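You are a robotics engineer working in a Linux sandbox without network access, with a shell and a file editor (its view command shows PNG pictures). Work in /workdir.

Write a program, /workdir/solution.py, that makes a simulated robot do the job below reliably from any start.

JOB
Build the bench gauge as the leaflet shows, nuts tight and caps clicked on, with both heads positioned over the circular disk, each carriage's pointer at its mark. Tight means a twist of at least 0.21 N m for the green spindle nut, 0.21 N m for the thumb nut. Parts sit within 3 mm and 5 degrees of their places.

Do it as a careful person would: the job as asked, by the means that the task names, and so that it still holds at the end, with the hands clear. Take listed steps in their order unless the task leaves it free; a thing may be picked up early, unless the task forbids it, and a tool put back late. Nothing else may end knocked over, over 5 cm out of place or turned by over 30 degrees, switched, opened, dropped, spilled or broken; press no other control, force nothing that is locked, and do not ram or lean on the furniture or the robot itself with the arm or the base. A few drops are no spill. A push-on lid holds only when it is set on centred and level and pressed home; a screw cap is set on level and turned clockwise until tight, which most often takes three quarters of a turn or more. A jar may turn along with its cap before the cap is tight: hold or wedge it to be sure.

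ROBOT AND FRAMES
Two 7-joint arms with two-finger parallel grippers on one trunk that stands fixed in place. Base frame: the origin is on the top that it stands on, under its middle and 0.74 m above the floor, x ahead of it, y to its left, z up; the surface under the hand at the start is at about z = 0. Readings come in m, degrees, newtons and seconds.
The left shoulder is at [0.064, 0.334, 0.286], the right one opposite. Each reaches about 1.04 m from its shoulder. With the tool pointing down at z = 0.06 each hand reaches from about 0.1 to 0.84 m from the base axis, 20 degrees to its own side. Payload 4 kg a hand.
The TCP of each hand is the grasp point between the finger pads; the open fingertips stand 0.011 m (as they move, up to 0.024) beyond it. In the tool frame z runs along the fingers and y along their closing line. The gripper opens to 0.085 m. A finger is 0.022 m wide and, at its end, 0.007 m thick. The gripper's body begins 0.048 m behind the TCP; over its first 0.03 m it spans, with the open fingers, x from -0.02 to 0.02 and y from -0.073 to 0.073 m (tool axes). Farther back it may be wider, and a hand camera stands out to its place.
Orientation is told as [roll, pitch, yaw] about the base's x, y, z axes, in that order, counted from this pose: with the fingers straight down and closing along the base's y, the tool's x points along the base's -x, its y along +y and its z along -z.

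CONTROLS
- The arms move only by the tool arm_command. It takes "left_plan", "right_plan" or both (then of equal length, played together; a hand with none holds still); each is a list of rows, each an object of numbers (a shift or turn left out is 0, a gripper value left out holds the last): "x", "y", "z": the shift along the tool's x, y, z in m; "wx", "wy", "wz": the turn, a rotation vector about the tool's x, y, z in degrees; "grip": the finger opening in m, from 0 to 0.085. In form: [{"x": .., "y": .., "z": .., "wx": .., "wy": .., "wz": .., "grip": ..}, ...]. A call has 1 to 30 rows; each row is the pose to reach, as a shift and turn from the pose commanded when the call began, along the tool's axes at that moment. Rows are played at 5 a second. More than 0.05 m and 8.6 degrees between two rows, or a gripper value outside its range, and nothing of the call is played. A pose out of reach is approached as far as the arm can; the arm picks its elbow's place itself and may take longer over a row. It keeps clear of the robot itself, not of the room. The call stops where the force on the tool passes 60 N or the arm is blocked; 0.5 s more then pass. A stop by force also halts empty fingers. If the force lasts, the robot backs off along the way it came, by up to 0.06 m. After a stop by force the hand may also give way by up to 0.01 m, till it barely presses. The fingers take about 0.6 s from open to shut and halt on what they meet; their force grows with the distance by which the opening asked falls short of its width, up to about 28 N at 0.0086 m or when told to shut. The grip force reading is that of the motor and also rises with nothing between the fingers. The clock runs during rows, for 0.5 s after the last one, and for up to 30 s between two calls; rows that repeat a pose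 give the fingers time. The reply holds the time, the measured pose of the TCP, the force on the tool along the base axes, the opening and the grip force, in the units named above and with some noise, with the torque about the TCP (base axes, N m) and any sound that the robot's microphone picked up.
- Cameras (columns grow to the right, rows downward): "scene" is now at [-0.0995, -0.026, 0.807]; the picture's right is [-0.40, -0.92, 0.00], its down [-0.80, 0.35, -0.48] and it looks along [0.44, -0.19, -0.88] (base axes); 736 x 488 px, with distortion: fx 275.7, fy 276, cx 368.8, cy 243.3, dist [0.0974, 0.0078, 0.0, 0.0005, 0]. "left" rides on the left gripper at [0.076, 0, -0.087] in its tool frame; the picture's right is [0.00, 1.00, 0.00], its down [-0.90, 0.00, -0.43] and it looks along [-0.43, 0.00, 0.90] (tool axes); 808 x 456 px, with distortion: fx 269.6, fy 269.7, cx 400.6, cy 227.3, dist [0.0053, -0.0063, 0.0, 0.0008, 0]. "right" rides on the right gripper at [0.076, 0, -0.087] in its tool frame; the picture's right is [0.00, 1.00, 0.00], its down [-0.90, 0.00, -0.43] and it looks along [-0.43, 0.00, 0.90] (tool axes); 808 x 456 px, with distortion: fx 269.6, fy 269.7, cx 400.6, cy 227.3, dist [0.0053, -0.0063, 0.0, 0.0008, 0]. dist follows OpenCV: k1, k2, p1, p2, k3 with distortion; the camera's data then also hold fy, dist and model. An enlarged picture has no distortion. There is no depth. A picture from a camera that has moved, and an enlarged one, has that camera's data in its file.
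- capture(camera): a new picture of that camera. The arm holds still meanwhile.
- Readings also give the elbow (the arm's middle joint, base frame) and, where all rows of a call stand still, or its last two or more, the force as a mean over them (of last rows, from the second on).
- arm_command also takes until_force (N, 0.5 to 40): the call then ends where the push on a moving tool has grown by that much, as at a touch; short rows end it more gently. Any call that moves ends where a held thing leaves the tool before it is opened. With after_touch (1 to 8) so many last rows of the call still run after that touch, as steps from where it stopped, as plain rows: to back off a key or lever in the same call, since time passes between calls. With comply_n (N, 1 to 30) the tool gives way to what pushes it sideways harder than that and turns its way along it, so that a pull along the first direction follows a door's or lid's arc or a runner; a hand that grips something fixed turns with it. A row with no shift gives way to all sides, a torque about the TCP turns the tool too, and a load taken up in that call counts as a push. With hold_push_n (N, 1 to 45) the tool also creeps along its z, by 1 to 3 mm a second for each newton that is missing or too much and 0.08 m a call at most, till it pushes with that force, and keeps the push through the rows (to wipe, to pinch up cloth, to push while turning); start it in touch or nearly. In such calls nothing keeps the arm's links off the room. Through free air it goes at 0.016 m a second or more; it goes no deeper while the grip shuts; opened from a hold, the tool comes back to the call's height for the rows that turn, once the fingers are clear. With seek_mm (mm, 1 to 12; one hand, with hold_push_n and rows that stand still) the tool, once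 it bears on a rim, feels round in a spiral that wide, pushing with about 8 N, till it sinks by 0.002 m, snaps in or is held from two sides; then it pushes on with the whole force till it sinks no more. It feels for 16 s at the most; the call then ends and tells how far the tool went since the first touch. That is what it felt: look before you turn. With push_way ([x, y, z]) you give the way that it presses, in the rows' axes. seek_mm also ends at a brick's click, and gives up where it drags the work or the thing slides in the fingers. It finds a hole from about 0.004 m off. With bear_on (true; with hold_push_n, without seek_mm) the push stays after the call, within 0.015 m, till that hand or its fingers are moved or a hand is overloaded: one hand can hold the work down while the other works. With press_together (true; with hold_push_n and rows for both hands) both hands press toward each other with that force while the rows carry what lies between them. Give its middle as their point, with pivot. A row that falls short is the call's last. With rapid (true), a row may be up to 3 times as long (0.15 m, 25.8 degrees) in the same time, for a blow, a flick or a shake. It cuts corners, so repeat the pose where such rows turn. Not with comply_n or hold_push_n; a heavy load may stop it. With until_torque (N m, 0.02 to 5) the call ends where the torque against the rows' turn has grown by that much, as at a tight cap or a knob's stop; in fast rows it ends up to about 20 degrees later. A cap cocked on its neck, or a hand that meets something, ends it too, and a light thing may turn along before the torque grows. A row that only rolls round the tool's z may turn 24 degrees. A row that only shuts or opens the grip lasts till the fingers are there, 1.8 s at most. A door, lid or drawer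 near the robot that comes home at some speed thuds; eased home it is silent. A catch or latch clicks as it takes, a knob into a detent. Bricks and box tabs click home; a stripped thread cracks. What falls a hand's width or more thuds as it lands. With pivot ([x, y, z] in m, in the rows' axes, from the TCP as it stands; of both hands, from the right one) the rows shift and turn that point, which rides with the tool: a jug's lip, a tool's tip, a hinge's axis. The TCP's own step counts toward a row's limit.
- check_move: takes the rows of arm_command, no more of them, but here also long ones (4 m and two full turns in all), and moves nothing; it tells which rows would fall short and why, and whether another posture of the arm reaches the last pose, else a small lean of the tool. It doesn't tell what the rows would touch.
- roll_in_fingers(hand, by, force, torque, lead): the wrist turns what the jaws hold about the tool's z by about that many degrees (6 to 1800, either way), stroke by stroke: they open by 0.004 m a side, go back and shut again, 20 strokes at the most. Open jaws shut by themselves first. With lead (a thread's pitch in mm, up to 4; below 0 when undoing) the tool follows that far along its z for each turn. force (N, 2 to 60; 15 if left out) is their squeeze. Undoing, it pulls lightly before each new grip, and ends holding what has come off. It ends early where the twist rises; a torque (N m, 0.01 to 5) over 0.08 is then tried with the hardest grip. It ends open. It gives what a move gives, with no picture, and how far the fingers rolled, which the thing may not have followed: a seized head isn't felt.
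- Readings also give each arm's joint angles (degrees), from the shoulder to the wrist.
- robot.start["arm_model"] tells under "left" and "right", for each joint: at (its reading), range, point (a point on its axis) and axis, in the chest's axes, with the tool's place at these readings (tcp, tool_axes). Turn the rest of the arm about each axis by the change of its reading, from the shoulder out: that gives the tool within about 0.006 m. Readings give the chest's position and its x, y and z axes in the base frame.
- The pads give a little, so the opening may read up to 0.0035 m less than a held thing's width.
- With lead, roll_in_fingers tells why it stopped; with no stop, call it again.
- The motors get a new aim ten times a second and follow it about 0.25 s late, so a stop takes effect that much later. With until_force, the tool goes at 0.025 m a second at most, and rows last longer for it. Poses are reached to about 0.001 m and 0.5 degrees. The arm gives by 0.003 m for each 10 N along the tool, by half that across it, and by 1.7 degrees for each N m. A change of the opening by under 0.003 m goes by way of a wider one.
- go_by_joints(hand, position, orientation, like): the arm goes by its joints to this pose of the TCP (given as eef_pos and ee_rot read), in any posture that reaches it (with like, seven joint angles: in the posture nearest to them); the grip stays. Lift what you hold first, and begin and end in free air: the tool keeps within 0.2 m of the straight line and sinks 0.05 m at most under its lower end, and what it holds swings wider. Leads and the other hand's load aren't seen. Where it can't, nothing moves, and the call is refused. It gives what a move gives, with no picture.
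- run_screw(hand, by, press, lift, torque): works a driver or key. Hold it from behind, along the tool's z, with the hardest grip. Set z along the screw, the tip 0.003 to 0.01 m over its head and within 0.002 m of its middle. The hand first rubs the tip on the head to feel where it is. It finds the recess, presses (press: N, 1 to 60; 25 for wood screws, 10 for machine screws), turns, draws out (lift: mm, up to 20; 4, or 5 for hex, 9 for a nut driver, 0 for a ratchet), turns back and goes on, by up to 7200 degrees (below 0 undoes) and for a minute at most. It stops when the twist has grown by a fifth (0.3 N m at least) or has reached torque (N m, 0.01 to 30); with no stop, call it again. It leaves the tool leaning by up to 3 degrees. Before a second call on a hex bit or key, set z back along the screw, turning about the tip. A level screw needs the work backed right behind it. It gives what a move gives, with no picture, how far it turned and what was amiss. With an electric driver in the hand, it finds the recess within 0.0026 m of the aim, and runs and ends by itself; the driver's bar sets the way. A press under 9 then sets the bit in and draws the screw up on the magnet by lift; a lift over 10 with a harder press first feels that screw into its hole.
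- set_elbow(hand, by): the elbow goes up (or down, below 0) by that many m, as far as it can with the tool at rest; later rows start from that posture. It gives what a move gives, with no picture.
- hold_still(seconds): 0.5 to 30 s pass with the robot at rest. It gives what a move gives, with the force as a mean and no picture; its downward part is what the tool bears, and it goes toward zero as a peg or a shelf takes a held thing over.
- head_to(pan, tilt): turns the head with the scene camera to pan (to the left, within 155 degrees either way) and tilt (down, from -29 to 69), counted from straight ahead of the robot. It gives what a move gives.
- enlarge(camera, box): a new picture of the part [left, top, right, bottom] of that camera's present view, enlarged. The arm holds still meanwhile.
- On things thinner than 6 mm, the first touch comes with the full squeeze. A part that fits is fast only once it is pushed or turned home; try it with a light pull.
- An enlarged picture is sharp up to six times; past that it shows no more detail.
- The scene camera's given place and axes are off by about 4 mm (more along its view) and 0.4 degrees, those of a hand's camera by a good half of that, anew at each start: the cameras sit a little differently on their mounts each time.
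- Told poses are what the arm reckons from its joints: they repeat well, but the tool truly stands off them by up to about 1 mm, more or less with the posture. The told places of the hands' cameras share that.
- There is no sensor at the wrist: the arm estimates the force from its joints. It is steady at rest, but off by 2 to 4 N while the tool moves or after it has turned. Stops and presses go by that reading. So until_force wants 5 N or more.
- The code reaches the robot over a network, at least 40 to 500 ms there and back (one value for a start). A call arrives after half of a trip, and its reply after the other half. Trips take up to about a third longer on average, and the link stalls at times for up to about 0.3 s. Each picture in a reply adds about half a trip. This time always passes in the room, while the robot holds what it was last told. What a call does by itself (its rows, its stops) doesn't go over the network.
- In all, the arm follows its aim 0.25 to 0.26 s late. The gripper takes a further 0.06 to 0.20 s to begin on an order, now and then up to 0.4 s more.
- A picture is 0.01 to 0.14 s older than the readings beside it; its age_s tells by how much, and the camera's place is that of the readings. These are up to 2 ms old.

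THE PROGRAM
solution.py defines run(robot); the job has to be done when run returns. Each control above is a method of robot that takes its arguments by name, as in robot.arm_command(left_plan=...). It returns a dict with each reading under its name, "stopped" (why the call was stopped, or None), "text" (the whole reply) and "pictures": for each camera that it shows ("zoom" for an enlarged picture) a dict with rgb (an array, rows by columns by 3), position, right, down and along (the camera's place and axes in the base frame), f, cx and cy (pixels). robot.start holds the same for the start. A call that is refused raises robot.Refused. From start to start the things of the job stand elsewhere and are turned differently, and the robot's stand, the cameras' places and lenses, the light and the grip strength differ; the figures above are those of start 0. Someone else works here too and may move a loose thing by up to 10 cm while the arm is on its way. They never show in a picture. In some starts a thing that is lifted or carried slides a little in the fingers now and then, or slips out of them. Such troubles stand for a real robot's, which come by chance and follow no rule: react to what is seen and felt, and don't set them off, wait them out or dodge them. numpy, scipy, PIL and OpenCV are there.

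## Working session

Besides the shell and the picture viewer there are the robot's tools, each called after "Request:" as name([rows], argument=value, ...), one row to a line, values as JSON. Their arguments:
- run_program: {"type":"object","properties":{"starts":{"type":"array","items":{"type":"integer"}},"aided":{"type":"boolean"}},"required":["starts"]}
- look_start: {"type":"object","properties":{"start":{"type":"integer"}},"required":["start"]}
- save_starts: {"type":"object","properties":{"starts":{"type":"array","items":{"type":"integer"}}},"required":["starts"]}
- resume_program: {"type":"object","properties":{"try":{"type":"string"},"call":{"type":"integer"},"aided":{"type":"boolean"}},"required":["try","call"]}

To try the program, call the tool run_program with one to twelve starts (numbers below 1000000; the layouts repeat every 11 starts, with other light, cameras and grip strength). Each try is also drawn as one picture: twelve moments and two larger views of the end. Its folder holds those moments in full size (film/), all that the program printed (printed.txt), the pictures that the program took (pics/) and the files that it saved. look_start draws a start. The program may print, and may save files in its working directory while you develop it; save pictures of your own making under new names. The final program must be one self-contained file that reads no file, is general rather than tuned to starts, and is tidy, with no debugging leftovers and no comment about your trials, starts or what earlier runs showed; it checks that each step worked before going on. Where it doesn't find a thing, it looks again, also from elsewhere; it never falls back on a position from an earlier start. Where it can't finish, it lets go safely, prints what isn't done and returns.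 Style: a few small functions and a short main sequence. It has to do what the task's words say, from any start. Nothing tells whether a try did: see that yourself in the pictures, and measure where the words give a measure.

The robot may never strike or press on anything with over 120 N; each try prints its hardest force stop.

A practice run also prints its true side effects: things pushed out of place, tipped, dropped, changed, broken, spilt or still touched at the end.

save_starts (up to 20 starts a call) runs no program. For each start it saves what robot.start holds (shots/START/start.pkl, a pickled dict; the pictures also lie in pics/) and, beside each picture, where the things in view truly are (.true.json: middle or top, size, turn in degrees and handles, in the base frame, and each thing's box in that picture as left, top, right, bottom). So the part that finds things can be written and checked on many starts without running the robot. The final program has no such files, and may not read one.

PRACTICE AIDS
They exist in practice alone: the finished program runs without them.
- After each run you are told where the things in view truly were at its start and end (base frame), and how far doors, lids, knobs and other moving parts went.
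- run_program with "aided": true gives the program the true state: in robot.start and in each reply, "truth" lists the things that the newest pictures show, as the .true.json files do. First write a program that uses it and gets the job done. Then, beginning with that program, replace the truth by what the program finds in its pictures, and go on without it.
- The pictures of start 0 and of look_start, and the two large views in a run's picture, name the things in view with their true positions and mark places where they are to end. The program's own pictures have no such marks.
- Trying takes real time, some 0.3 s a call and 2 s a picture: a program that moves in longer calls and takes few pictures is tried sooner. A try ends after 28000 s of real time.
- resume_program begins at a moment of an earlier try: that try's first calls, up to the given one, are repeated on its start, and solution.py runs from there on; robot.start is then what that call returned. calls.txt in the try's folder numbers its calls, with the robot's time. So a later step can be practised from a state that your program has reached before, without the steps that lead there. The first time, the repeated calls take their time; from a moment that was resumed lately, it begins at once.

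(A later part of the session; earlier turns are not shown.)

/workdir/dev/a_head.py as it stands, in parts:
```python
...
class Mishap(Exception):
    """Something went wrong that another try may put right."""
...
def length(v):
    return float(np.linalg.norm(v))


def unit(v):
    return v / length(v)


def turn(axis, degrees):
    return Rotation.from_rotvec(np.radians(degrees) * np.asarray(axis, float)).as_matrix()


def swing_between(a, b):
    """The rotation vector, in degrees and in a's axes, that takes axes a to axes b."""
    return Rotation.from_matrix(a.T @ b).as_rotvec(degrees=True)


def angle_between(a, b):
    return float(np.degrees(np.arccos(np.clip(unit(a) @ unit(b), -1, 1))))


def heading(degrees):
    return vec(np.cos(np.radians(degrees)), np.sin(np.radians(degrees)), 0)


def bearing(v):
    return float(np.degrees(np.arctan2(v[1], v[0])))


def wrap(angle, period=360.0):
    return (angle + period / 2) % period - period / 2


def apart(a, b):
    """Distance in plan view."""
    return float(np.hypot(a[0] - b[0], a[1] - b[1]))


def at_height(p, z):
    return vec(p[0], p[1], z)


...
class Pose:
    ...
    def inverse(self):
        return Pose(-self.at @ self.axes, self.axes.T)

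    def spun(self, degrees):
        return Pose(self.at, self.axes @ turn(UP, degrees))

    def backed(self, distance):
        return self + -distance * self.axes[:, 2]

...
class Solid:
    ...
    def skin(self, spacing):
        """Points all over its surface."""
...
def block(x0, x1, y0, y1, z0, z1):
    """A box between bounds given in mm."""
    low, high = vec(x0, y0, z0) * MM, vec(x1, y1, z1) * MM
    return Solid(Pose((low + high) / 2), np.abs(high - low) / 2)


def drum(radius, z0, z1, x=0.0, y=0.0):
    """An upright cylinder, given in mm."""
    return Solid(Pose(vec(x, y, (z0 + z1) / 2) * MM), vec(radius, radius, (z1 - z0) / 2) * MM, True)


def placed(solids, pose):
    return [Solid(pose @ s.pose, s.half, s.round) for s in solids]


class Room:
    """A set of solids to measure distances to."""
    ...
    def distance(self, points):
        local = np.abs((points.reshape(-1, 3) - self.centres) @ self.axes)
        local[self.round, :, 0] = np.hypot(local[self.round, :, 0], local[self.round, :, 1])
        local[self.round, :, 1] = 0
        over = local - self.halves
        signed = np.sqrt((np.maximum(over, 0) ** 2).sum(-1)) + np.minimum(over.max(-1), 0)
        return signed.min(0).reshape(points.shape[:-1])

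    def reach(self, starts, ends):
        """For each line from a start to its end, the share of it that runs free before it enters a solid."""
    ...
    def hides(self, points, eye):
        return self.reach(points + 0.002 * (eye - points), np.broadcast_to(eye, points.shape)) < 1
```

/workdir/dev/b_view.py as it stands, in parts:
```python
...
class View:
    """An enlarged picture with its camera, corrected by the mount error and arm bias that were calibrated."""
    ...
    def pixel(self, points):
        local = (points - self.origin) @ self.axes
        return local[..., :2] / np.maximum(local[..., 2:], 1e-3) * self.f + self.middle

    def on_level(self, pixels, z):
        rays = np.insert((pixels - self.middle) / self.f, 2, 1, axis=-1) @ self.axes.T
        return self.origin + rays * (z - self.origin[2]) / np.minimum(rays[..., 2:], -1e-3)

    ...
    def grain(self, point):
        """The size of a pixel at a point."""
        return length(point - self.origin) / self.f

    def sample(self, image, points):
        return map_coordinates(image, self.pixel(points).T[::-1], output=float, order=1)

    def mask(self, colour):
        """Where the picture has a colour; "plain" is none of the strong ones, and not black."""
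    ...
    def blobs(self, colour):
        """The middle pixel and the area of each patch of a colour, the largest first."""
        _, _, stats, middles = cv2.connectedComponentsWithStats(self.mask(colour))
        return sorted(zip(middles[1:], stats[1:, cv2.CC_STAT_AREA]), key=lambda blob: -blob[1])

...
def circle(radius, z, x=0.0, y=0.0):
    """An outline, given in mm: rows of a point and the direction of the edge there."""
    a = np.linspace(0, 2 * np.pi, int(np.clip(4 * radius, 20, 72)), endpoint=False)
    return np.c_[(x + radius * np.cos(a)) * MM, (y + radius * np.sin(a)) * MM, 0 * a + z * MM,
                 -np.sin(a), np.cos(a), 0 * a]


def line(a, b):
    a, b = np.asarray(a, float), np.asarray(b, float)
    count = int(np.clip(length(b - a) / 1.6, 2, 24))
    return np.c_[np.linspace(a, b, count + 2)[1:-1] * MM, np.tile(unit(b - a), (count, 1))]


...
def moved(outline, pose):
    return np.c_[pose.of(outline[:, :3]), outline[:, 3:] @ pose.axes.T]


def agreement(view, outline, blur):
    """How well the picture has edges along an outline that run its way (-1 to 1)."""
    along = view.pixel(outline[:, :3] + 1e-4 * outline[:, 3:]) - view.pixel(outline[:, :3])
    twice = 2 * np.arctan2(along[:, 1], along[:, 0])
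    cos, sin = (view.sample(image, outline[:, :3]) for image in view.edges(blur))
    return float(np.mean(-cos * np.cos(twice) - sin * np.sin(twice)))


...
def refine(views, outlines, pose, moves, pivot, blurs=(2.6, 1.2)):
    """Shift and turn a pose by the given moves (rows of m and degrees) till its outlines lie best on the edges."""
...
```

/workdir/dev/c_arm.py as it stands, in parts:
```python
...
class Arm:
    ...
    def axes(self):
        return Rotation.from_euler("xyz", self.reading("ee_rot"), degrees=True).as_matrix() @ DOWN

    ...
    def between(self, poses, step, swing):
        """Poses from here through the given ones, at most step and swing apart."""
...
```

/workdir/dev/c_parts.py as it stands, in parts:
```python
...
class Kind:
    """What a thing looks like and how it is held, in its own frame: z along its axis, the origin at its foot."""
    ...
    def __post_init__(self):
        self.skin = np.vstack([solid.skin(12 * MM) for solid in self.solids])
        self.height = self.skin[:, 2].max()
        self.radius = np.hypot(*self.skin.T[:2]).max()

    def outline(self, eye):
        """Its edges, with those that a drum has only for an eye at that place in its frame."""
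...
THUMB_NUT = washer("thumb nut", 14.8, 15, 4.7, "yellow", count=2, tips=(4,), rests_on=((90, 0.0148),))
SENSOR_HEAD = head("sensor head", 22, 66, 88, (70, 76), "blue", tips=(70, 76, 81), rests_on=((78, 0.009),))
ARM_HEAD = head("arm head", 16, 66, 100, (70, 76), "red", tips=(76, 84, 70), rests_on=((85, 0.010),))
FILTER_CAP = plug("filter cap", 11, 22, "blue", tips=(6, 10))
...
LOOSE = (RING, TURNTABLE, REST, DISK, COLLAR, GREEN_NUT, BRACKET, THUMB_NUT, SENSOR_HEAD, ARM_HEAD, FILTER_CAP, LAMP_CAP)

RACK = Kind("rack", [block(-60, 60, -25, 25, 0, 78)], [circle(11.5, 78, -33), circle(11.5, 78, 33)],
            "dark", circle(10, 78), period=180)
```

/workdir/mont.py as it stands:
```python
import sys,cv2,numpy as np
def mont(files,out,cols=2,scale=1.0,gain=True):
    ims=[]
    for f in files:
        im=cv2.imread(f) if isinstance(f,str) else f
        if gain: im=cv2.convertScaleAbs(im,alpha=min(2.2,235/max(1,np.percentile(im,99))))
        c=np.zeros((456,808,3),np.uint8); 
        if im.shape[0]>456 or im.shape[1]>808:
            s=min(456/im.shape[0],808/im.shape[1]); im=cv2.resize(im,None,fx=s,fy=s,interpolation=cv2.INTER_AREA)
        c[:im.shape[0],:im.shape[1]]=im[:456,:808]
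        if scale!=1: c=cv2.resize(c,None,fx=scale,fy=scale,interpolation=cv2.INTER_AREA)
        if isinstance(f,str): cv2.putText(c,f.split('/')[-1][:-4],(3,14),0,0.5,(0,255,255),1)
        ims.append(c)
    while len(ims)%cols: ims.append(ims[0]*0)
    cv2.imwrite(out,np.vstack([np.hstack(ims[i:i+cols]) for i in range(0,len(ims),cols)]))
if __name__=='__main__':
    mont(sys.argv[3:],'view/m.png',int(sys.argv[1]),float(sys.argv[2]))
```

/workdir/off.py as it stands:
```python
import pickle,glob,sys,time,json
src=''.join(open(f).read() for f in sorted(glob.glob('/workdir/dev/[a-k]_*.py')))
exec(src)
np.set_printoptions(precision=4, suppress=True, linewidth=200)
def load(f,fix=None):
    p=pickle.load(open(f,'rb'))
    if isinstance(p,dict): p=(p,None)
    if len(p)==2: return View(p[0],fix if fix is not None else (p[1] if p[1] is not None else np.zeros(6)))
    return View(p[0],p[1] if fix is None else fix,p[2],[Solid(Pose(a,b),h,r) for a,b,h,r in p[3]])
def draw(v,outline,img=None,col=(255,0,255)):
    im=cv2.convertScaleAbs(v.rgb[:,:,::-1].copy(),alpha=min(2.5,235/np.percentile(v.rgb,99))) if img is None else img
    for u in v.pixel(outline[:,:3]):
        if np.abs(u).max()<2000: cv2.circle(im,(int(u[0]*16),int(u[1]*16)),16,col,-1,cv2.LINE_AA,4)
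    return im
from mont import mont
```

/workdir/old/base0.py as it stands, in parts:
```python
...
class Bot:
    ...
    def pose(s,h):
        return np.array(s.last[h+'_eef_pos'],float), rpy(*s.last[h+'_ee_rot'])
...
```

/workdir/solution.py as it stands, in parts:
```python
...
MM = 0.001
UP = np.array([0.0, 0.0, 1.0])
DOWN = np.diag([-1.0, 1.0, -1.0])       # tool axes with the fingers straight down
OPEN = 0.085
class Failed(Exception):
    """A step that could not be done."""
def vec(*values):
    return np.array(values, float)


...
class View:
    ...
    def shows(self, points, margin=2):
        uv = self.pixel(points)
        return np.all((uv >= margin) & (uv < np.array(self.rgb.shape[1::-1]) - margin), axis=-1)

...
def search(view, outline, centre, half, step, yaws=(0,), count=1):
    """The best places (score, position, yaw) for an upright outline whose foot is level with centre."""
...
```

View /workdir/view/m.png

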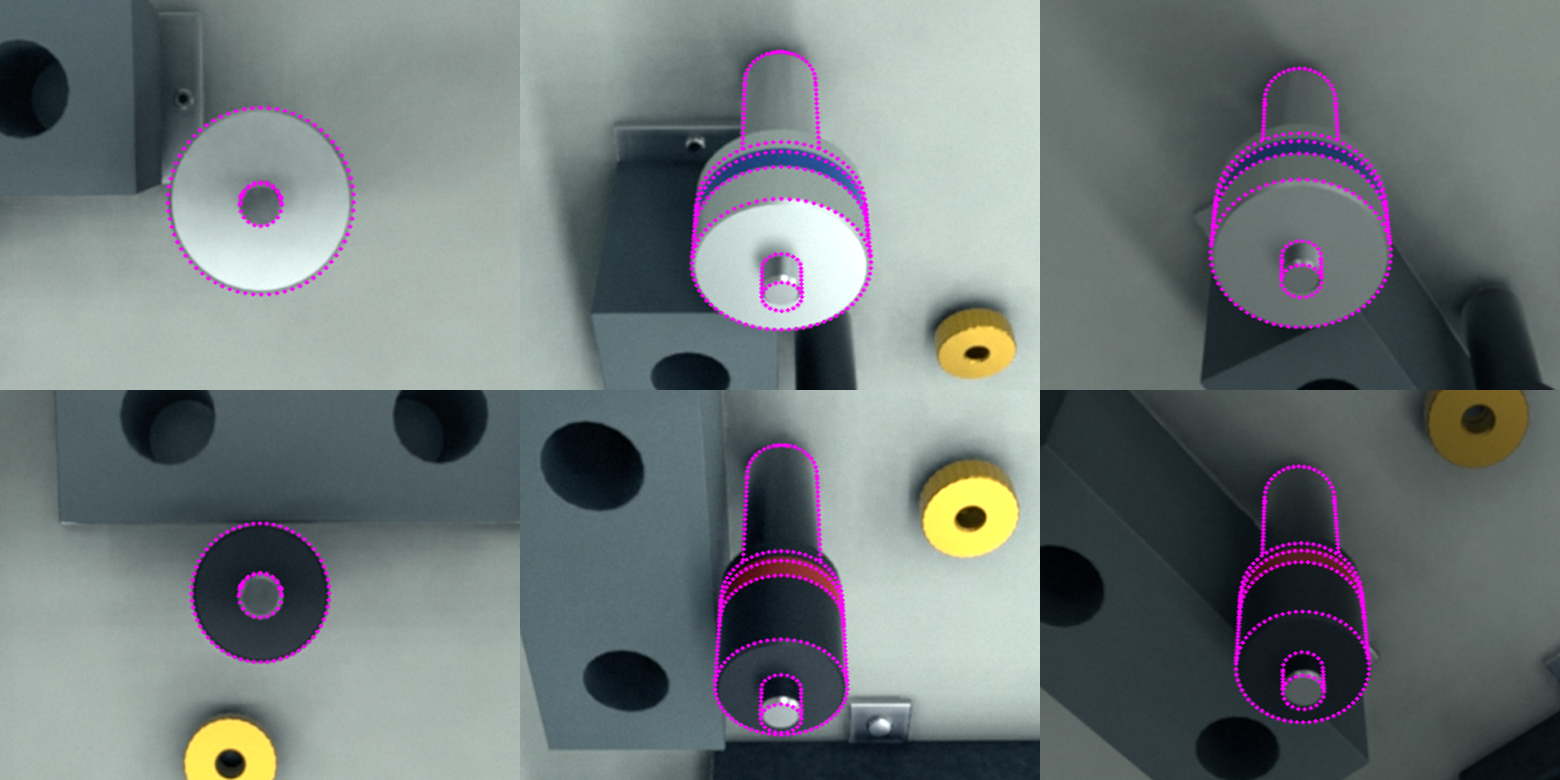

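```bash
cd /workdir; cat > t.py <<'E'
exec(open('off.py').read())
FL=vec(.84,-.19,-3.39,-.43,2.785,.73)*1e-3
def peaks(xs,ys,n=6):
    ys=np.array(ys); i=[k for k in range(1,len(ys)-1) if ys[k]>ys[k-1] and ys[k]>=ys[k+1] and ys[k]>0.25]
    return [(round(float(xs[k]),1),round(float(ys[k]),2)) for k in i]
for kind,n,c,r in((SENSOR_HEAD,'sensor',(0.2118,0.2481,0),22),(ARM_HEAD,'arm',(0.2276,0.1439,0),16)):
    vs=[load(f'runs/007_start0/{n}{k}.pkl',FL) for k in (1,2)]
    p=Pose(vec(*c)); zs=np.arange(55,102,0.25)
    def near(o,v): 
        d=unit(at_height(v.origin-p.at,0)); rr=o[:,:3]-p.at; rr[:,2]=0
        return o[(rr@d)>0.5*np.linalg.norm(rr,axis=1)]
    print(n,'z',peaks(zs,[np.mean([agreement(v,near(moved(circle(r,z),p),v),1.0) for v in vs]) for z in zs]))
    rs=np.arange(6,13,0.1)
    for z0,z1 in((10,40),):
        def sil(r,v): return moved(Kind('',[drum(r,z0,z1)],[],'',None).outline(v.origin-p.at),p)[-2*18:]
        print('shaft',peaks(rs,[np.mean([agreement(v,sil(r,v),1.0) for v in vs]) for r in rs]))
# lying sensor
vs=[load(f'runs/007_start1/sensor{k}.pkl',FL) for k in range(3)]
best=None
for a in range(0,360,10):
    R=turn(UP,a)@turn(Y,78); p=Pose(vec(.247,.256,.019)-0.049*R[:,2],R)
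    s=np.mean([agreement(v,moved(SENSOR_HEAD.outline(p.inverse().of(v.origin)),p),4.0) for v in vs])
    if best is None or s>best[0]: best=(s,a,p)
p=best[2]
def vis(kind,pose,v):
    o=moved(kind.outline(pose.inverse().of(v.origin)),pose)
    return o[~Room(placed(kind.solids,pose)).hides(o[:,:3],v.origin)]
for i in range(2):
    mv=np.vstack([np.eye(6)[:3]*MM,np.r_[0,0,0,p.axes[:,0]],np.r_[0,0,0,p.axes[:,1]]])
    p,s=refine(vs,[moved(vis(SENSOR_HEAD,p,v),p.inverse()) for v in vs],p,mv,p.of(0.06*UP),(5,2.6,1.2))
print(best[:2],p.at,p.tilt,s)
ims=[]
for v in vs:
    im=draw(v,vis(SENSOR_HEAD,p,v)); u=v.pixel(p.of(0.05*UP)).astype(int); x0=np.clip(u[0]-200,0,408); y0=np.clip(u[1]-150,0,156)
    ims.append(cv2.resize(im[y0:y0+300,x0:x0+400],None,fx=1.3,fy=1.3,interpolation=cv2.INTER_CUBIC))
cv2.imwrite('view/m.png',np.hstack(ims))
v=load('runs/007_start3/sensor0.pkl',FL); 
for z in (0.072,0.078):
    print(z,v.on_level(np.array([[1178-1066*0-533*0,0]]),z) if 0 else '', v.on_level((np.array([[1178,477],[1417,477],[1415,573],[1181,573],[1232,526],[1363,526],[1209,526],[1255,526]])-[1066,301])/0.66,z)[:,:2]*1000)
E
python t.py
```

```text
sensor z [(61.8, 0.63), (69.8, 0.9), (76.8, 0.86), (88.8, 0.68), (91.8, 0.51)]
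shaft [(11.0, 0.35)]
arm z [(62.0, 0.37), (68.5, 0.88), (77.2, 0.86), (100.5, 0.65)]
shaft [(9.3, 0.46), (9.5, 0.46), (10.7, 0.54)]
(np.float64(0.10697072560936034), 40) [0.2025 0.2189 0.0157] 87.39192168213069 0.09647231704235526
0.072  [[157.4794  41.8818]
 [158.3104 166.2805]
 [209.9404 166.2444]
 [209.0367  40.5385]
 [183.5802  68.9305]
 [184.0607 138.2152]
 [183.4959  56.7758]
 [183.6645  81.0881]]
0.078  [[156.9356  43.5532]
 [157.7495 165.387 ]
 [208.3149 165.3516]
 [207.4298  42.2376]
 [182.4983  70.0442]
 [182.9689 137.9004]
 [182.4157  58.1401]
 [182.5808  81.9511]]
```

View /workdir/view/m.png

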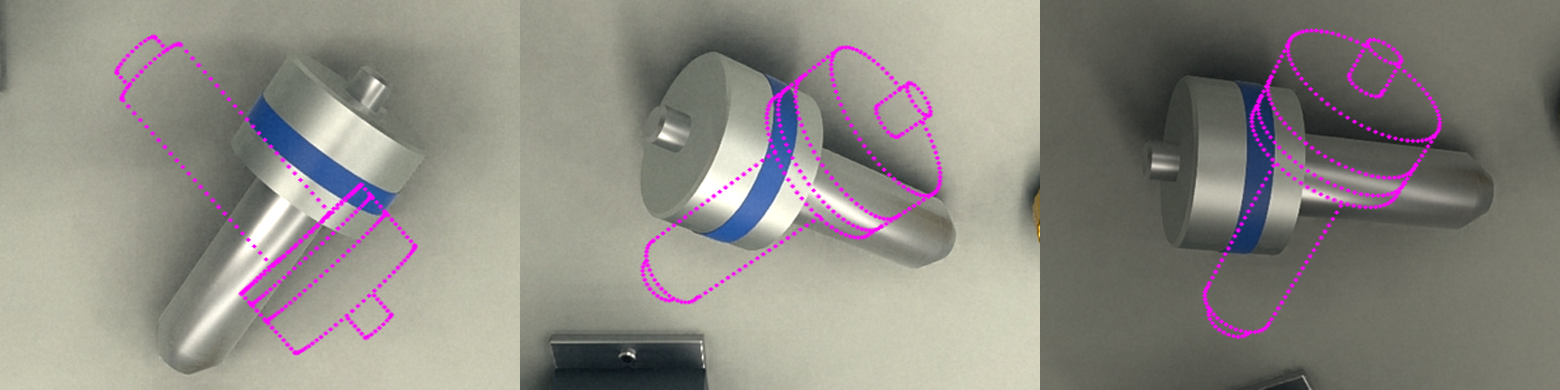

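```bash
cd /workdir; rm dev/c_arm.py
python - <<'E'
s=open('dev/c_parts.py').read()
s=s.replace('22, 66, 88, (70, 76), "blue", tips=(70, 76, 81), rests_on=((78, 0.009),)','22, 62, 88, (69.3, 76.2), "blue", tips=(67, 75, 80), rests_on=((78, 0.009),)')
s=s.replace('16, 66, 100, (70, 76), "red", tips=(76, 84, 70), rests_on=((85, 0.010),)','16, 62, 100, (68, 76.6), "red", tips=(75, 83, 67), rests_on=((85, 0.010),)')
s=s.replace('[block(-60, 60, -25, 25, 0, 78)], [circle(11.5, 78, -33), circle(11.5, 78, 33)],\n            "dark", circle(10, 78)','[block(-62.5, 62.5, -26, 26, 0, 72)], [circle(12, 72, -34.6), circle(12, 72, 34.6)],\n            "dark", circle(10, 72)')
s+='''
# The gauge's frame has its origin on the bench under the spindle, and x away from the bridge.
SPINDLE = Kind("spindle", [drum(27.3, 28, 40), drum(4, 77, 117.5)], [], "plain", circle(22, 40))
SHANK = [drum(12, 40, 77)]
STAND = [block(-124, 73, -190, 190, 0, 28), block(-116, -76, -175, 175, 101, 140), block(-157, -117, -180, 180, 136, 149),
         *(block(-120, -72, side * 140, side * 180, 0, 150) for side in (-1, 1)),
         *(block(-58, -34, side * 190, side * 212, 0, 7) for side in (-1, 1))]
MARKS = {"blue": vec(-0.076, 0.04, 0), "red": vec(-0.076, -0.04, 0)}       # where each carriage's stud belongs
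CARRIAGES = {colour: Kind(colour + " carriage", [block(-42, 41, -25, 25, 145, 155), drum(4, 155, 175), drum(3, 155, 164, 29)],
                          [line((-42, side * 7, 150), (-59, 0, 150)) for side in (-1, 1)], colour,
                          circle(17, 155), width=0.05, tips=(147,), period=360, spots=(0.022,))
             for colour in MARKS}

BENCH = vec(-0.10, -0.84), vec(0.53, 0.42)          # corners of the area where things may lie
SURROUNDINGS = [block(-900, 900, -1500, 1500, -200, 0), drum(60, 0, 900),           # the bench and the trunk
                drum(52, 0, 360, 60, 330), drum(52, 0, 360, 60, -330),              # the arms' feet
                block(-200, 40, -880, -420, 0, 280)]                                # the leaflet's easel


@dataclass(eq=False)
class Thing:
    kind: Kind
    pose: Pose
    score: float = 1.0
    fitted: bool = False

    @property
    def solids(self):
        return placed(self.kind.solids, self.pose)

    @property
    def middle(self):
        return self.pose.of(self.kind.solids[0].pose.at if self.kind.name.endswith("carriage") else self.kind.height / 2 * UP)
'''
open('dev/c_parts.py','w').write(s)
E
cat > dev/d_arm.py <<'E'


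# ---------------------------------------------------------------- arms

CAMERA = Pose(vec(0.076, 0, -0.087), np.array([[0, 1, 0], [-0.9026, 0, -0.4305], [-0.4305, 0, 0.9026]]).T)
ROW_KEYS = ("x", "y", "z", "wx", "wy", "wz")
WRIST = 0.31                            # from the TCP back to the wrist's middle


def tool(yaw, lean=0.0):
    """Tool axes: yaw about the vertical; lean tips the hand's back away from its camera."""
    return turn(UP, yaw) @ turn(Y, lean) @ DOWN


def tip_reach(opening):
    """How far the fingertips stand beyond the TCP at an opening."""
    return 0.0572 * np.sqrt(1 - ((opening / 2 - 0.005) / 0.0572) ** 2) - 0.0322


def finger_solids(opening):
    gap, tip = opening / 2 / MM, tip_reach(opening) / MM
    return [block(-half, half, side * (gap + inner), side * (gap + outer), back, front) for side in (-1, 1)
            for half, inner, outer, back, front in ((11, 0, 7, tip - 7, tip), (11, 0, 14, tip - 38, tip - 7),
                                                    (14, 5, 32, -48, tip - 38))]


@lru_cache(maxsize=None)
def hand_points(opening):
    """Points on the fingers, and points on the rest of the hand, in the tool frame."""
    knuckle = 64 + 120 * opening
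    body = [block(-20, 20, -knuckle, knuckle, -95, -48), drum(44, -330, -80), block(40, 100, -16, 16, -114, -78),
            block(0, 80, -46, 46, -158, -137), block(-54, 0, -25, 25, -118, -80)]
    return (np.vstack([s.skin(13 * MM) for s in finger_solids(opening)]),
            np.vstack([s.skin(30 * MM if s.round else 20 * MM) for s in body]))


class Chain:
    """The joints of one arm, to tell postures beforehand."""

    def __init__(self, model, chest):
        self.at, self.limits = np.array(model["at"]), np.array(model["range"]).T
        self.points, self.directions = np.array(model["point"]) + chest, np.array(model["axis"])
        self.tool = Pose(np.array(model["tcp"]) + chest, np.array(model["tool_axes"]).T)
        self.shoulder = self.points[1]

    def forward(self, angles):
        """The tool's pose, and each joint's place and direction."""
        spins = Rotation.from_rotvec(self.directions * np.radians(angles - self.at)[:, None]).as_matrix()
        link, places, directions = Pose(np.zeros(3)), [], []
        for point, direction, spin in zip(self.points, self.directions, spins):
            places.append(link.of(point))
            directions.append(link.axes @ direction)
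            link = link @ Pose(point - spin @ point, spin)
        return link @ self.tool, np.array(places), np.array(directions)

    def stretch(self, pose):
        return length(pose.backed(WRIST).at - self.shoulder)

    def posture(self, pose, margin=8.0):
        """Joint angles for a pose with the elbow up, or None if that brings a joint near its end."""
        if not 0.26 < self.stretch(pose) < 0.705:
            return None
        angles = vec(self.directions[0, 2] * bearing(pose.backed(WRIST).at - self.shoulder), 25, 0, 95, 0, 60, 0)
        free = [0, 1, 3, 4, 5, 6]
        for _ in range(25):
            now, places, directions = self.forward(angles)
            error = np.r_[pose.at - now.at, 0.2 * Rotation.from_matrix(pose.axes @ now.axes.T).as_rotvec()]
            if length(error) < 0.5 * MM:
                angles = wrap(angles)
                inside = np.all((angles > self.limits[0] + margin) & (angles < self.limits[1] - margin))
                return angles if inside and abs(angles[4]) < 100 else None
            jacobian = np.c_[np.cross(directions, now.at - places), 0.2 * directions][free].T
            step = np.degrees(np.linalg.solve(jacobian.T @ jacobian + 1e-5 * np.eye(6), jacobian.T @ error))
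            angles[free] += step * min(1, 40 / np.abs(step).max())
        return None

    def links(self, angles):
        """Points along the middle of the upper arm and the forearm."""
        shoulder, elbow, wrist = self.forward(angles)[1][[1, 3, 5]]
        return np.vstack([np.linspace(shoulder, elbow, 6)[3:], np.linspace(elbow, wrist, 7)])


class Arm:
    """One arm with its gripper and camera; keeps the newest readings."""

    def __init__(self, robot, side):
        self.robot, self.side, self.reply = robot, side, robot.start
        self.lens = robot.start["pictures"][side]
        self.chain = Chain(robot.start["arm_model"][side], np.array(robot.start["chest position"]))
        self.fix, self.bias = np.zeros(6), np.zeros(3)
        self.aim = self.pose                    # the commanded pose, which rows count from
        self.parked = False

    def call(self, control, **arguments):
        reply = getattr(self.robot, control)(**arguments)
        if self.side + "_eef_pos" in reply:
            self.reply = reply
        return reply

    def reading(self, name):
        return np.array(self.reply[f"{self.side}_{name}"], float)

    @property
    def pose(self):
        return Pose(self.reading("eef_pos") - self.bias,
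                    Rotation.from_euler("xyz", self.reading("ee_rot"), degrees=True).as_matrix() @ DOWN)

    @property
    def width(self):
        return float(self.reading("grip_width"))

    def play(self, rows, **options):
        return self.call("arm_command", **{self.side + "_plan": rows}, **options)

    def row(self, pose):
        shift, spin = self.aim.inverse().of(pose.at), swing_between(self.aim.axes, pose.axes)
        return dict(zip(ROW_KEYS, map(float, (*shift, *spin))))

    def reaim(self, goal=None):
        """Pull the reckoned aim toward the readings: a little after a free move to a goal, else all the way."""
        now = self.pose
        if goal is None or length(now.at - goal.at) > 3 * MM:
            self.aim = now
        else:
            self.aim = Pose(goal.at + 0.35 * (now.at - goal.at), goal.axes @ turn(swing_between(goal.axes, now.axes), 0.35))

    def follow(self, poses, step=0.045, swing=8.0, grip=None, **options):
        """Go through the poses; returns why the arm stopped short, or None."""
        dense = between([self.aim, *poses], step, swing)
        while dense:
            count = next((k for k, pose in enumerate(dense[:30])
                          if length(swing_between(self.aim.axes, pose.axes)) > 100), 30)
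            part, dense = dense[:count], dense[count:]
            rows = [self.row(pose) if grip is None else dict(self.row(pose), grip=float(grip)) for pose in part]
            reply = self.play(rows, **options)
            if reply["stopped"] or length(self.pose.at - part[-1].at) > 6 * MM:
                self.reaim()
                return reply["stopped"] or "it fell short"
            self.reaim(part[-1])
        return None

    def go(self, poses, **options):
        why = self.follow(poses, **options)
        if why:
            raise Mishap(f"the {self.side} arm stopped: {why}")

    def hurry(self, poses, grip=None):
        self.go([*poses, poses[-1]], step=0.09, swing=16.0, rapid=True, grip=grip)

    def settle(self, pose):
        """Take out what is left of the pose error."""
        for _ in range(4):
            if apart(self.pose.at, pose.at) < 0.45 * MM:
                break
            self.go([pose])

    def jump(self, pose):
        """Go by the joints, which also brings the elbow back up."""
        angles = Rotation.from_matrix(pose.axes @ DOWN).as_euler("xyz", degrees=True)
        try:
            self.call("go_by_joints", hand=self.side, position=(pose.at + self.bias).tolist(),
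                      orientation=angles.tolist(), like=self.chain.posture(pose).tolist())
        except self.robot.Refused as refusal:
            raise Mishap(f"the {self.side} arm has no way there: {refusal}")
        self.reaim(pose)
        if length(self.pose.at - pose.at) > 10 * MM:
            raise Mishap(f"the {self.side} arm did not arrive")

    def reaches(self, poses):
        """Whether the robot itself finds these poses in reach from here."""
        reply = self.call("check_move", **{self.side + "_plan": [self.row(pose) for pose in poses]})
        return "fall short" not in reply["text"]

    def grip(self, opening):
        self.play([{"grip": float(np.clip(opening, 0, OPEN))}])
        return self.width

    def look(self, point, span):
        """An enlarged picture, about span high, around a point."""
        local = (self.pose @ CAMERA).inverse().of(point)
        frame = np.array(self.lens["rgb"].shape[1::-1])
        half = np.clip(span / 2 * self.lens["f"] / local[2], frame[1] / 12, frame[1] / 2) * frame / frame[1]
        middle = np.clip(local[:2] / local[2] * self.lens["f"] + (self.lens["cx"], self.lens["cy"]), half, frame - half)
        box = [int(v) for v in (*(middle - half), *(middle + half))]
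        picture = self.call("enlarge", camera=self.side, box=box)["pictures"]["zoom"]
        palm = [block(-20, 20, -74, 74, -95, -48)]
        return View(picture, self.fix, self.bias, placed(finger_solids(min(self.width, OPEN)) + palm, self.pose))
E
cat > dev/e_ways.py <<'E'


# ---------------------------------------------------------------- ways through the room

HIGH = 0.30                             # the TCP is clear of everything on the bench from here up


def gaps(pose, opening, room):
    """The room left round each point of the hand, less the margin that it needs."""
    fingers, body = hand_points(round(opening, 3))
    distances = room.distance(pose.of(np.vstack([fingers, body])))
    return distances - np.r_[np.full(len(fingers), 1 * MM), np.full(len(body), 3 * MM)]


def passable(arm, poses, opening, room, margin=0.0, load=None):
    """Whether the arm can run through the poses in one posture, with hand and load clear of the room."""
    dense = [poses[0], *between(poses, 0.02, 12.0)]
    if any(not 0.26 < arm.chain.stretch(pose) < 0.705 for pose in dense):
        return False
    if load is not None and room.distance(np.array([pose.of(load) for pose in dense])).min() < margin:
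        return False
    if any(gaps(pose, opening, room).min() < margin for pose in dense):
        return False
    last = None
    for pose in dense[::2] + dense[-1:]:
        angles = arm.chain.posture(pose)
        if angles is None or room.distance(arm.chain.links(angles)).min() < 0.055:
            return False
        if last is not None and np.abs(angles - last).max() > 70:
            return False
        last = angles
    return True


def overhead(arm, pose):
    """A pose high above the given one, moved in or out as far as the arm's reach asks."""
    high = Pose(at_height(pose.at, max(pose.at[2], HIGH)), pose.axes)
    wrist = high.backed(WRIST).at - arm.chain.shoulder
    level = at_height(wrist, 0)
    wanted = np.sqrt(max(np.clip(length(wrist), 0.28, 0.68) ** 2 - wrist[2] ** 2, 0.01))
    return high + (wanted * unit(level) - level)


def ascent(arm, pose, opening, room):
    """A clear way from a pose up to the travelling height, or None."""
    for back in (0, 0.05, 0.10, 0.15):
        way = [pose, pose.backed(back), overhead(arm, pose.backed(back))]
        if passable(arm, way, opening, room):
            return way
    return None


def sweep(start, goal, twist, bulge):
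    """Poses from start to goal that twist about the vertical by so much, on a line bent sideways by bulge."""
    tilt = Rotation.from_matrix(turn(UP, -twist) @ goal.axes @ start.axes.T).as_rotvec(degrees=True)
    across = np.cross(UP, heading(bearing(goal.at - start.at)))
    return [Pose(start.at + s * (goal.at - start.at) + 4 * s * (1 - s) * bulge * across,
                 turn(UP, s * twist) @ turn(tilt, s) @ start.axes) for s in np.linspace(0, 1, 9)]


def carry_way(arm, start, goal, opening, room, load):
    """A low, clear way for a held thing: up, across and down to the goal; or None."""
    _, _, z, w = Rotation.from_matrix(goal.axes @ start.axes.T).as_quat()
    twist = wrap(2 * np.degrees(np.arctan2(z, w)))
    wanted = arm.chain.posture(goal), arm.chain.posture(start)
    twists = [twist, twist - 360 * np.sign(twist)]
    if all(angles is not None for angles in wanted):
        joints = wanted[0] - wanted[1]
        twists.sort(key=lambda t: abs(t - joints[0] - joints[6]))
    options = product(np.arange(0.01, 0.26, 0.02), (0, 0.07, -0.07, 0.15, -0.15), (0, 0.06, 0.12))
    for rise, bulge, back in sorted(options, key=lambda o: 2 * o[0] + abs(o[1]) + 1.5 * o[2]):
        out = (start + 0.01 * UP).backed(back)
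        level = max(out.at[2], goal.at[2] - 0.01) + rise
        across = sweep(out + (level - out.at[2]) * UP, goal + (level - goal.at[2]) * UP, twists[0], bulge)
        leave = [start + 0.01 * UP, out, across[0]]
        if (passable(arm, across, opening, room, 6 * MM, load) and passable(arm, leave, opening, room, -2 * MM, load)
                and passable(arm, [across[-1], goal], opening, room, -2 * MM)):
            return leave + across[1:] + [goal]
    return None


def viewpoints(arm, point, back, room, opening, unlike=()):
    """Ways down to poses from which the camera sees a point, the best first; unlike lists eyes to differ from."""
    options = []
    for yaw, lean in product(range(0, 360, 30), (0, 15, -15, 30, -30, 45, -45)):
        pose = Pose(point, tool(yaw, lean)).backed(back)
        eye = pose.of(CAMERA.at)
        if all(angle_between(eye - point, other - point) > 28 for other in unlike):
            cost = (angle_between(eye - point, UP) + 0.4 * abs(lean) + 0.06 * length(swing_between(arm.aim.axes, pose.axes))
                    + 300 * max(abs(arm.chain.stretch(pose) - 0.47) - 0.14, 0))
            options.append((cost, pose))
    for _, pose in sorted(options, key=lambda option: option[0]):
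        eye = pose.of(CAMERA.at)
        near = point + 0.012 * np.array([X, -X, Y, -Y]) + 0.03 * unit(eye - point)
        if not room.hides(near, eye).any() and passable(arm, [pose], opening, room, 10 * MM):
            way = ascent(arm, pose, opening, room)
            if way:
                yield way[::-1]
E
python - <<'E'
exec(open('/workdir/off.py').read())
class Rb: start=pickle.load(open('/workdir/shots/0/start.pkl','rb'))
R=Arm(Rb,'right');L=Arm(Rb,'left')
for A in (R,L):
  for y in (60,120,180): print(A.chain.posture(Pose(vec(.32,-.17,.2),tool(y))))
  print(A.chain.posture(Pose(vec(.42,-.1,.2),tool(120))))
room=Room(SURROUNDINGS+placed(STAND,Pose(vec(.3245,-.22,0))))
print([len(x) for x in hand_points(0.05)])
t=time.time()
for p in [(0.40,-0.60),(0.17,-0.60),(0.42,-0.28),(0.13,-0.40),(0.08,-0.18)]:
    w=next(viewpoints(R,vec(*p,0),0.32,room,OPEN)); print(p,w[-1].at,w[-1].backed(1).tilt, bearing(-w[-1].axes[:,0]),time.time()-t)
E
```

```text
[  31.3673    7.8431    0.      120.124    -0.0013   52.0394 -151.3736]
[ 31.3652   7.8674   0.     120.1731  -0.0079  51.9651 -91.3646]
[ 31.3483   7.8492   0.     120.1167  -0.0014  52.0406 -31.3546]
[ 32.3902  22.3517   0.      99.4576  -0.0066  58.1941 -92.391 ]
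[62.3789 39.2518  0.     69.7426 -0.0058 71.0057 57.6162]
[62.3776 39.2097  0.     69.8105 -0.0058 70.9781 -2.3825]
[ 62.3741  39.2442   0.      69.7571  -0.0058  70.9988 -62.3789]
[49.9137 38.8393  0.     70.5125 -0.0059 70.6467 10.0817]
[204, 378]
(0.4, -0.6) [ 0.4  -0.6   0.32] 180.0 -0.0 0.012608528137207031
(0.17, -0.6) [ 0.17 -0.6   0.32] 180.0 -0.0 0.024654150009155273
(0.42, -0.28) [ 0.42 -0.28  0.32] 180.0 29.999999999999996 0.03882288932800293
(0.13, -0.4) [ 0.2128 -0.4     0.3091] 165.00000000000003 -0.0 0.05326533317565918
(0.08, -0.18) [ 0.08 -0.18  0.32] 180.0 -0.0 0.06511521339416504
```

```bash
cd /workdir
python - <<'E'
s=open('dev/e_ways.py').read()
a=s.index("    _, _, z, w = Rotation"); b=s.index("    options = product(")
s=s[:a]+'''    _, _, z, w = Rotation.from_matrix(goal.axes @ start.axes.T).as_quat()
    twist = 2 * np.degrees(np.arctan2(z, w))
    first, last = arm.chain.posture(start, 0), arm.chain.posture(goal, 0)
    by_joints = 0 if first is None or last is None else arm.chain.directions[0, 2] * (last - first)[[0, 6]].sum()
    twist = by_joints + wrap(twist - by_joints)
'''+s[b:]
s=s.replace("twists[0]","twist")
open('dev/e_ways.py','w').write(s)
s=open('dev/c_parts.py').read()
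s=s.replace('''SPINDLE = Kind("spindle", [drum(27.3, 28, 40), drum(4, 77, 117.5)], [], "plain", circle(22, 40))
SHANK = [drum(12, 40, 77)]
STAND = [''','''FLANGE = Kind("flange", [drum(27.3, 28, 40)], [], "plain", circle(22, 40))
STAND = [drum(13, 40, 77), drum(4, 77, 117.5),
         ''')
s=s.replace('''        return self.pose.of(self.kind.solids[0].pose.at if self.kind.name.endswith("carriage") else self.kind.height / 2 * UP)''','''        return self.pose.of(self.kind.middle)''')
s=s.replace('''        self.radius =''','''        self.middle = self.paint[:, 2].mean() * UP
        self.radius =''')
open('dev/c_parts.py','w').write(s)
E
cat > dev/f_find.py <<'E'


# ---------------------------------------------------------------- finding things in pictures

SURE = 0.40                             # the least score of a thing that is really there
SLIDES = np.array([[MM, 0, 0, 0, 0, 0], [0, MM, 0, 0, 0, 0]])
RISE = np.array([[0, 0, MM, 0, 0, 0]])
SPIN = np.array([[0, 0, 0, 0, 0, 1.5]])


def in_sight(rows, kind, pose, view, room):
    """Those rows of a thing's outline that the view shows, and their share of all that face the camera."""
    points = pose.of(rows[:, :3])
    facing = ~Room(placed(kind.solids, pose)).hides(points, view.origin)
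    free = facing & view.shows(points) & ~(room + view.hand).hides(points, view.origin)
    return rows[free], free.sum() / max(facing.sum(), 1)


def outline_in(view, kind, pose, room):
    return in_sight(kind.outline(pose.inverse().of(view.origin)), kind, pose, view, room)


def fit(kind, pose, views, room, moves):
    """The thing near a pose that suits the views best, scored by its edges, its colour and how much is seen."""
    for blurs in ((4.0, 2.0), (1.2,)):
        sights = [(view, *outline_in(view, kind, pose, room)) for view in views]
        sights = [sight for sight in sights if sight[2] > 0.2]
        if not sights:
            return Thing(kind, pose, 0.0)
        seeing, outlines, shares = zip(*sights)
        scale = np.mean([view.grain(pose.at) for view in seeing]) / MM
        pose, score = refine(seeing, outlines, pose, moves * scale, pose.of(kind.middle), blurs)
    paint = np.concatenate([view.sample(view.mask(kind.colour), pose.of(in_sight(kind.paint, kind, pose, view, room)[0][:, :3]))
                            for view in seeing])
    coloured = paint.mean() if len(paint) else 0.5
    return Thing(kind, pose, score * min(1, 0.3 + coloured) * min(1, max(shares) / 0.55))


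def attitudes(kind, tipped):
    """The poses in which a thing may rest on a level surface at the origin."""
    if not tipped:
        return [Pose(np.zeros(3)).spun(yaw) for yaw in np.arange(0, kind.period or 1, 4)]
    return [Pose(foot * UP, turn(UP, yaw) @ turn(Y, tilt)) for tilt, foot in kind.rests_on
            for yaw in range(0, 1 if tilt == 180 else 360, 10)]


def level_moves(kind, pose):
    return np.vstack([SLIDES, SPIN]) if kind.period or 30 < pose.tilt < 150 else SLIDES


def match(kind, poses, view, room, half):
    """The best fit among some poses of a thing, each free to slide by half."""
    outlines = [moved(in_sight(kind.outline(p.inverse().of(view.origin)), kind, p, view, room)[0], p) for p in poses]
    usable = [k for k, outline in enumerate(outlines) if len(outline) > max(0.5 * max(map(len, outlines)), 15)]
    if not usable:
        return Thing(kind, poses[0], 0.0)
    (k, shift), = search(view, [outlines[k] for k in usable], poses[usable[0]].of(kind.middle), half)
    pose = poses[usable[k]] + shift
    return fit(kind, pose, [view], room, level_moves(kind, pose))


def match_at(kind, pixel, ground, view, room, tipped=False):
    """The best fit of a thing that rests at the height of ground with its middle seen near a pixel."""
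    poses = [pose + (view.on_level(pixel, ground + pose.of(kind.middle)[2]) - pose.of(kind.middle))
             for pose in attitudes(kind, tipped)]
    return match(kind, poses, view, room, 6 * MM + 0.5 * min(kind.radius, 0.025))


def grounds(view, pixel, room):
    """The heights of the level surfaces on which something seen at a pixel may rest."""
    end = view.on_level(pixel, -0.01)
    hit = view.origin + room.reach(view.origin[None], end[None])[0] * (end - view.origin)
    return [0.0, hit[2]] if hit[2] > 5 * MM and room.distance(hit + 3 * MM * UP) > 2 * MM else [0.0]


def on_bench(point):
    return bool(np.all((point[:2] > BENCH[0]) & (point[:2] < BENCH[1])))


def leads(kind, view, centre, half, ground=0.0):
    """Pixels at which a kind of thing may be: patches of its colour, or else places with the edges of its top."""
    if kind.colour in HUES:
        area = np.prod(np.ptp(kind.paint[:, :2], axis=0)) / view.grain(centre) ** 2
        pixels = [pixel for pixel, size in view.blobs(kind.colour) if 0.03 * area < size < 9 * area]
    else:
        rows = kind.outline(UP)
        top = rows[np.abs(rows[:, 2] - kind.middle[2]) < 0.1 * MM]
        poses = [pose + at_height(centre, ground) for pose in attitudes(kind, False)]
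        middle = poses[0].of(kind.middle)
        pixels = [view.pixel(middle + shift)
                  for _, shift in search(view, [moved(top, pose) for pose in poses], middle, half, kind.count + 2)]
    return [pixel for pixel in pixels if on_bench(view.on_level(pixel, ground + kind.middle[2]))]


def sightings(kind, view, room, centre, half):
    """All things of a kind that a view seems to show."""
    found = []
    for pixel in leads(kind, view, centre, half):
        for ground in grounds(view, pixel, room):
            found.append(match_at(kind, pixel, ground, view, room))
            if kind.rests_on and found[-1].score < 0.6:
                found.append(match_at(kind, pixel, ground, view, room, tipped=True))
    return [thing for thing in found if thing.score > SURE]


def overlap(a, b):
    """Whether two sightings claim the same place."""
    return any(Room(one.solids).distance(other.pose.of(other.kind.skin * 0.8 + 0.2 * other.kind.middle)).min() < -1 * MM
               for one, other in ((a, b), (b, a))) or length(a.middle - b.middle) < 8 * MM
E
cat > dev/g_cell.py <<'E'


# ---------------------------------------------------------------- the work cell

SURVEY = {"right": [(0.42, -0.30), (0.40, -0.60), (0.17, -0.60), (0.11, -0.38), (0.08, -0.17)],
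          "left": [(0.42, 0.06), (0.17, 0.10)]}


class Cell:
    """The two arms and all that is known about the bench."""

    def __init__(self, robot):
        self.arms = {side: Arm(robot, side) for side in ("right", "left")}
        self.gauge = None
        self.things = []

    def room(self, without=()):
        """All solids, less those of some things."""
        stand = placed(STAND + FLANGE.solids, self.gauge) if self.gauge else []
        return Room(SURROUNDINGS + stand + [s for thing in self.things if thing not in without for s in thing.solids])

    def bare(self):
        """The solids of the bench and of the gauge as far as it is built."""
        return self.room([thing for thing in self.things if not thing.fitted])

    def all(self, kind):
        return [thing for thing in self.things if thing.kind is kind]

    def rise(self, arm):
        if arm.pose.at[2] < HIGH - 0.01:
            way = ascent(arm, arm.aim, arm.width, self.room())
            arm.hurry(way[1:] if way else [arm.aim.backed(0.03), overhead(arm, arm.aim.backed(0.03))])

    def park(self, arm):
        if not arm.parked:
            self.rise(arm)
            outward = 50 * np.sign(arm.chain.shoulder[1])
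            arm.jump(Pose(at_height(arm.chain.shoulder, 0.38) + 0.36 * heading(outward), tool(outward + 180)))
            arm.parked = True

    def travel(self, arm, way, opening):
        """Bring an empty hand down a way that begins at the travelling height."""
        for other in self.arms.values():
            if other is not arm:
                self.park(other)
        arm.parked = False
        goal, room = way[-1], self.room()
        near = length(goal.at - arm.aim.at) < 0.35 and length(swing_between(arm.aim.axes, goal.axes)) < 100
        if near and abs(arm.reading("joint angles")[2]) < 20 and passable(arm, [arm.aim, goal], OPEN, room, 12 * MM):
            return arm.hurry([goal], opening)
        self.rise(arm)
        arm.jump(way[0])
        if not arm.reaches(way[1:]):
            raise Mishap(f"the {arm.side} arm cannot come down there")
        arm.hurry(way[1:], opening)

    def view(self, point, back, span, arms=None, unlike=()):
        """A picture of a point, from back above it, by the first of the arms that finds a place to see it from."""
        for arm in arms or sorted(self.arms.values(), key=lambda a: apart(a.chain.shoulder, point) + 0.25 * a.parked):
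            ways = viewpoints(arm, point, back, self.bare(), OPEN, unlike)
            for _, way in zip(range(3), (way for way in ways if passable(arm, way, OPEN, self.room()))):
                try:
                    self.travel(arm, way, OPEN)
                    return arm.look(point, span)
                except Mishap as mishap:
                    print(mishap)
        return None

    def admit(self, found):
        """Take the best sightings as things, as far as any of their kinds are missing."""
        for thing in sorted(found, key=lambda t: -t.score):
            if len(self.all(thing.kind)) < thing.kind.count and not any(overlap(thing, known) for known in self.things):
                self.things.append(thing)

    def missing(self, kinds):
        return [kind for kind in kinds if len(self.all(kind)) < kind.count]


def find_gauge(cell):
    """Place the gauge roughly by its two carriages."""
    found = []
    for point in (vec(0.27, -0.22, 0), vec(0.3, -0.5, 0), vec(0.3, 0.05, 0), vec(0.36, -0.25, 0), vec(0.18, -0.2, 0)):
        view = cell.view(point, 0.38, 0.45, [cell.arms["right"]])
        for kind in CARRIAGES.values() if view else ():
            found += [thing for thing in sightings(kind, view, cell.bare(), point, 0.3)]
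        if {thing.kind for thing in found} == set(CARRIAGES.values()):
            cell.admit(found)
            blue, red = (cell.all(CARRIAGES[colour])[0] for colour in ("blue", "red"))
            blue.fitted = red.fitted = True
            rail = Pose((blue.pose.at + red.pose.at) / 2).spun(bearing(blue.pose.at - red.pose.at) - 90)
            cell.gauge = Pose(rail.of(-MARKS["blue"][0] * X), rail.axes)
            return
    raise Failed("the gauge was not found")


def calibration_ways(arm, flange, room):
    """Poses all round the spindle, near and far, leaning toward the arm as far as its reach asks."""
    toward = bearing(flange - arm.chain.shoulder)
    plan = [(90, 0.26, 0, 0), (90, 0.15, 0, 0), (180, 0.15, 0, 0), (180, 0.26, 0, 0.07), (180, 0.24, 18, -0.07),
            (270, 0.26, 0, 0), (270, 0.15, 0, 0)]
    for yaw, back, lean, aside in plan:
        for tip in (0, -10, 10, -20, 20, -30):
            axes = turn(heading(toward + 90), tip) @ tool(toward + yaw, lean)
            pose = Pose(flange + aside * axes[:, 1], axes).backed(back)
            way = passable(arm, [pose], OPEN, room, 10 * MM) and ascent(arm, pose, OPEN, room)
            if way:
                yield way[::-1]
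                break


def calibrate(cell, arm):
    """Find the error of an arm's camera mount, and where that arm reckons the spindle, from views of the flange."""
    sights, pose, half = [], cell.gauge, 0.05
    room = Room(SURROUNDINGS + placed(STAND[2:], cell.gauge))
    for way in calibration_ways(arm, cell.gauge.of(FLANGE.middle), cell.room()):
        cell.travel(arm, way, OPEN)
        view = arm.look(pose.of(FLANGE.middle), 0.07 + 2 * half)
        near = match(FLANGE, [pose], view, room, half)
        flange = fit(FLANGE, near.pose, [view], room + placed(STAND[:2], near.pose), np.vstack([SLIDES, 3 * RISE]))
        if flange.score > SURE:
            sights.append((view.picture, view.pixel(flange.middle), view.grain(flange.middle)))
            pose, half = Pose(at_height(near.pose.at, 0), pose.axes), 0.012

    def misfit(x):
        seen = [(View(picture, x[:6]).pixel(x[6:]) - pixel) * grain / (0.15 * MM) for picture, pixel, grain in sights]
        return np.r_[np.ravel(seen), x[:3] / (2.5 * MM), x[3:6] / 0.0045, (x[8] - FLANGE.height) / (0.5 * MM)]

    if len(sights) < 5:
        raise Failed(f"the {arm.side} camera did not see the spindle often enough")
    result = least_squares(misfit, np.r_[np.zeros(6), pose.of(FLANGE.middle)], x_scale=MM, loss="soft_l1")
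    arm.fix = result.x[:6]
    return at_height(result.x[6:], 0)


def survey(cell, side, eyes):
    """Look over one arm's part of the bench, from other places than before; returns what is seen."""
    found = []
    for place in SURVEY[side]:
        point = vec(*place, 0)
        view = cell.view(point, 0.32, 0.36, [cell.arms[side]], eyes.setdefault(place, []))
        if view:
            eyes[place].append(view.origin)
            for kind in cell.missing((*LOOSE, RACK)):
                found += sightings(kind, view, cell.bare(), point, 0.27)
    return found


def take_stock(cell):
    """Find the gauge, calibrate both cameras on it, and find the parts."""
    find_gauge(cell)
    right, left = cell.arms["right"], cell.arms["left"]
    cell.gauge = Pose(calibrate(cell, right), cell.gauge.axes)
    eyes = {}
    found = survey(cell, "right", eyes)
    left.bias = calibrate(cell, left) - cell.gauge.at
    left.aim = left.aim + -left.bias
    cell.admit(found + survey(cell, "left", eyes))
    for side in ("left", "right") * 2:
        if cell.missing(LOOSE):
            cell.admit(survey(cell, side, eyes))
E
cat > dev/dbg.py <<'E'


import pickle, time, traceback
np.set_printoptions(precision=4, suppress=True, linewidth=200)
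N=[0]; T0=time.time()
_look=Arm.look
def look(self,point,span):
    v=_look(self,point,span); N[0]+=1
    pickle.dump((v.picture,self.fix,self.bias,[(s.pose.at,s.pose.axes,s.half,s.round) for s in v.hand],point,(self.pose.at,self.pose.axes),self.reply.get('truth')),open(f'v{N[0]:03d}.pkl','wb'))
    return v
Arm.look=look
LOG=open('log.txt','w')
def log(*a): print(*a,file=LOG,flush=True)
_call=Arm.call
NC=[0]
def call(self,control,**a):
    NC[0]+=1
    try: r=_call(self,control,**a)
    except Exception as e:
        log(NC[0],self.side,control,'REFUSED',e); raise
    s=self.side
    if control=='enlarge': log(NC[0],s[0],'look',N[0]+1)
    elif control=='check_move': log(NC[0],s[0],'check',r['text'][:200])
    else:
        extra=[l for l in r['text'].split('\n') if not l.startswith(('t:','left_','right_','chest','head pan')) and 'joints allow' not in l]
        log(NC[0],s[0],control[:5],{k:v for k,v in a.items() if k in('until_force','hold_push_n','seek_mm','by')} or '','t',r['t'],np.round(self.pose.at*1000,1),r[s+'_ee_rot'],'F',r[s+'_wrist_force'],'w',r[s+'_grip_width'],'j3',r[s+'_joint angles'][2],r['stopped'] or '',extra or '')
    return r
Arm.call=call
_print=print
def print(*a,**k):
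    _print(*a,**k)
    if 'file' not in k: log('##',*a)
def show(t): return f'{t.kind.name} {np.round(t.pose.at*1000,1)} yaw {bearing(t.pose.axes[:,0]):.1f} tilt {t.pose.tilt:.1f} s {t.score:.2f}'
_ls=least_squares
def least_squares(f,x,**k):
    r=_ls(f,x,**k); log('calib',r.x*1000,np.round(r.fun[:-7]*0.15,2)); return r
E
cat > dev/t_survey.py <<'E'


def run(robot):
    cell=Cell(robot)
    try: take_stock(cell)
    except Exception: traceback.print_exc(file=LOG); print('EXC')
    for t in cell.things: log(show(t))
    print([k.name for k in cell.missing((*LOOSE,RACK))], cell.arms['left'].reply['t'], time.time()-T0)
E
cat > mk.sh <<'E'
#!/bin/bash
# mk.sh [extra files]: build solution.py
cd /workdir; cat dev/[a-k]_*.py "$@" > solution.py; python -m pyflakes solution.py 2>/dev/null | head; python -m py_compile solution.py && wc -l solution.py
E
chmod +x mk.sh; ./mk.sh dev/dbg.py dev/t_survey.py; nproc; free -g | head -2
```

```text
1044 solution.py
2
               total        used        free      shared  buff/cache   available
Mem:               3           0           3           0           0           3
```

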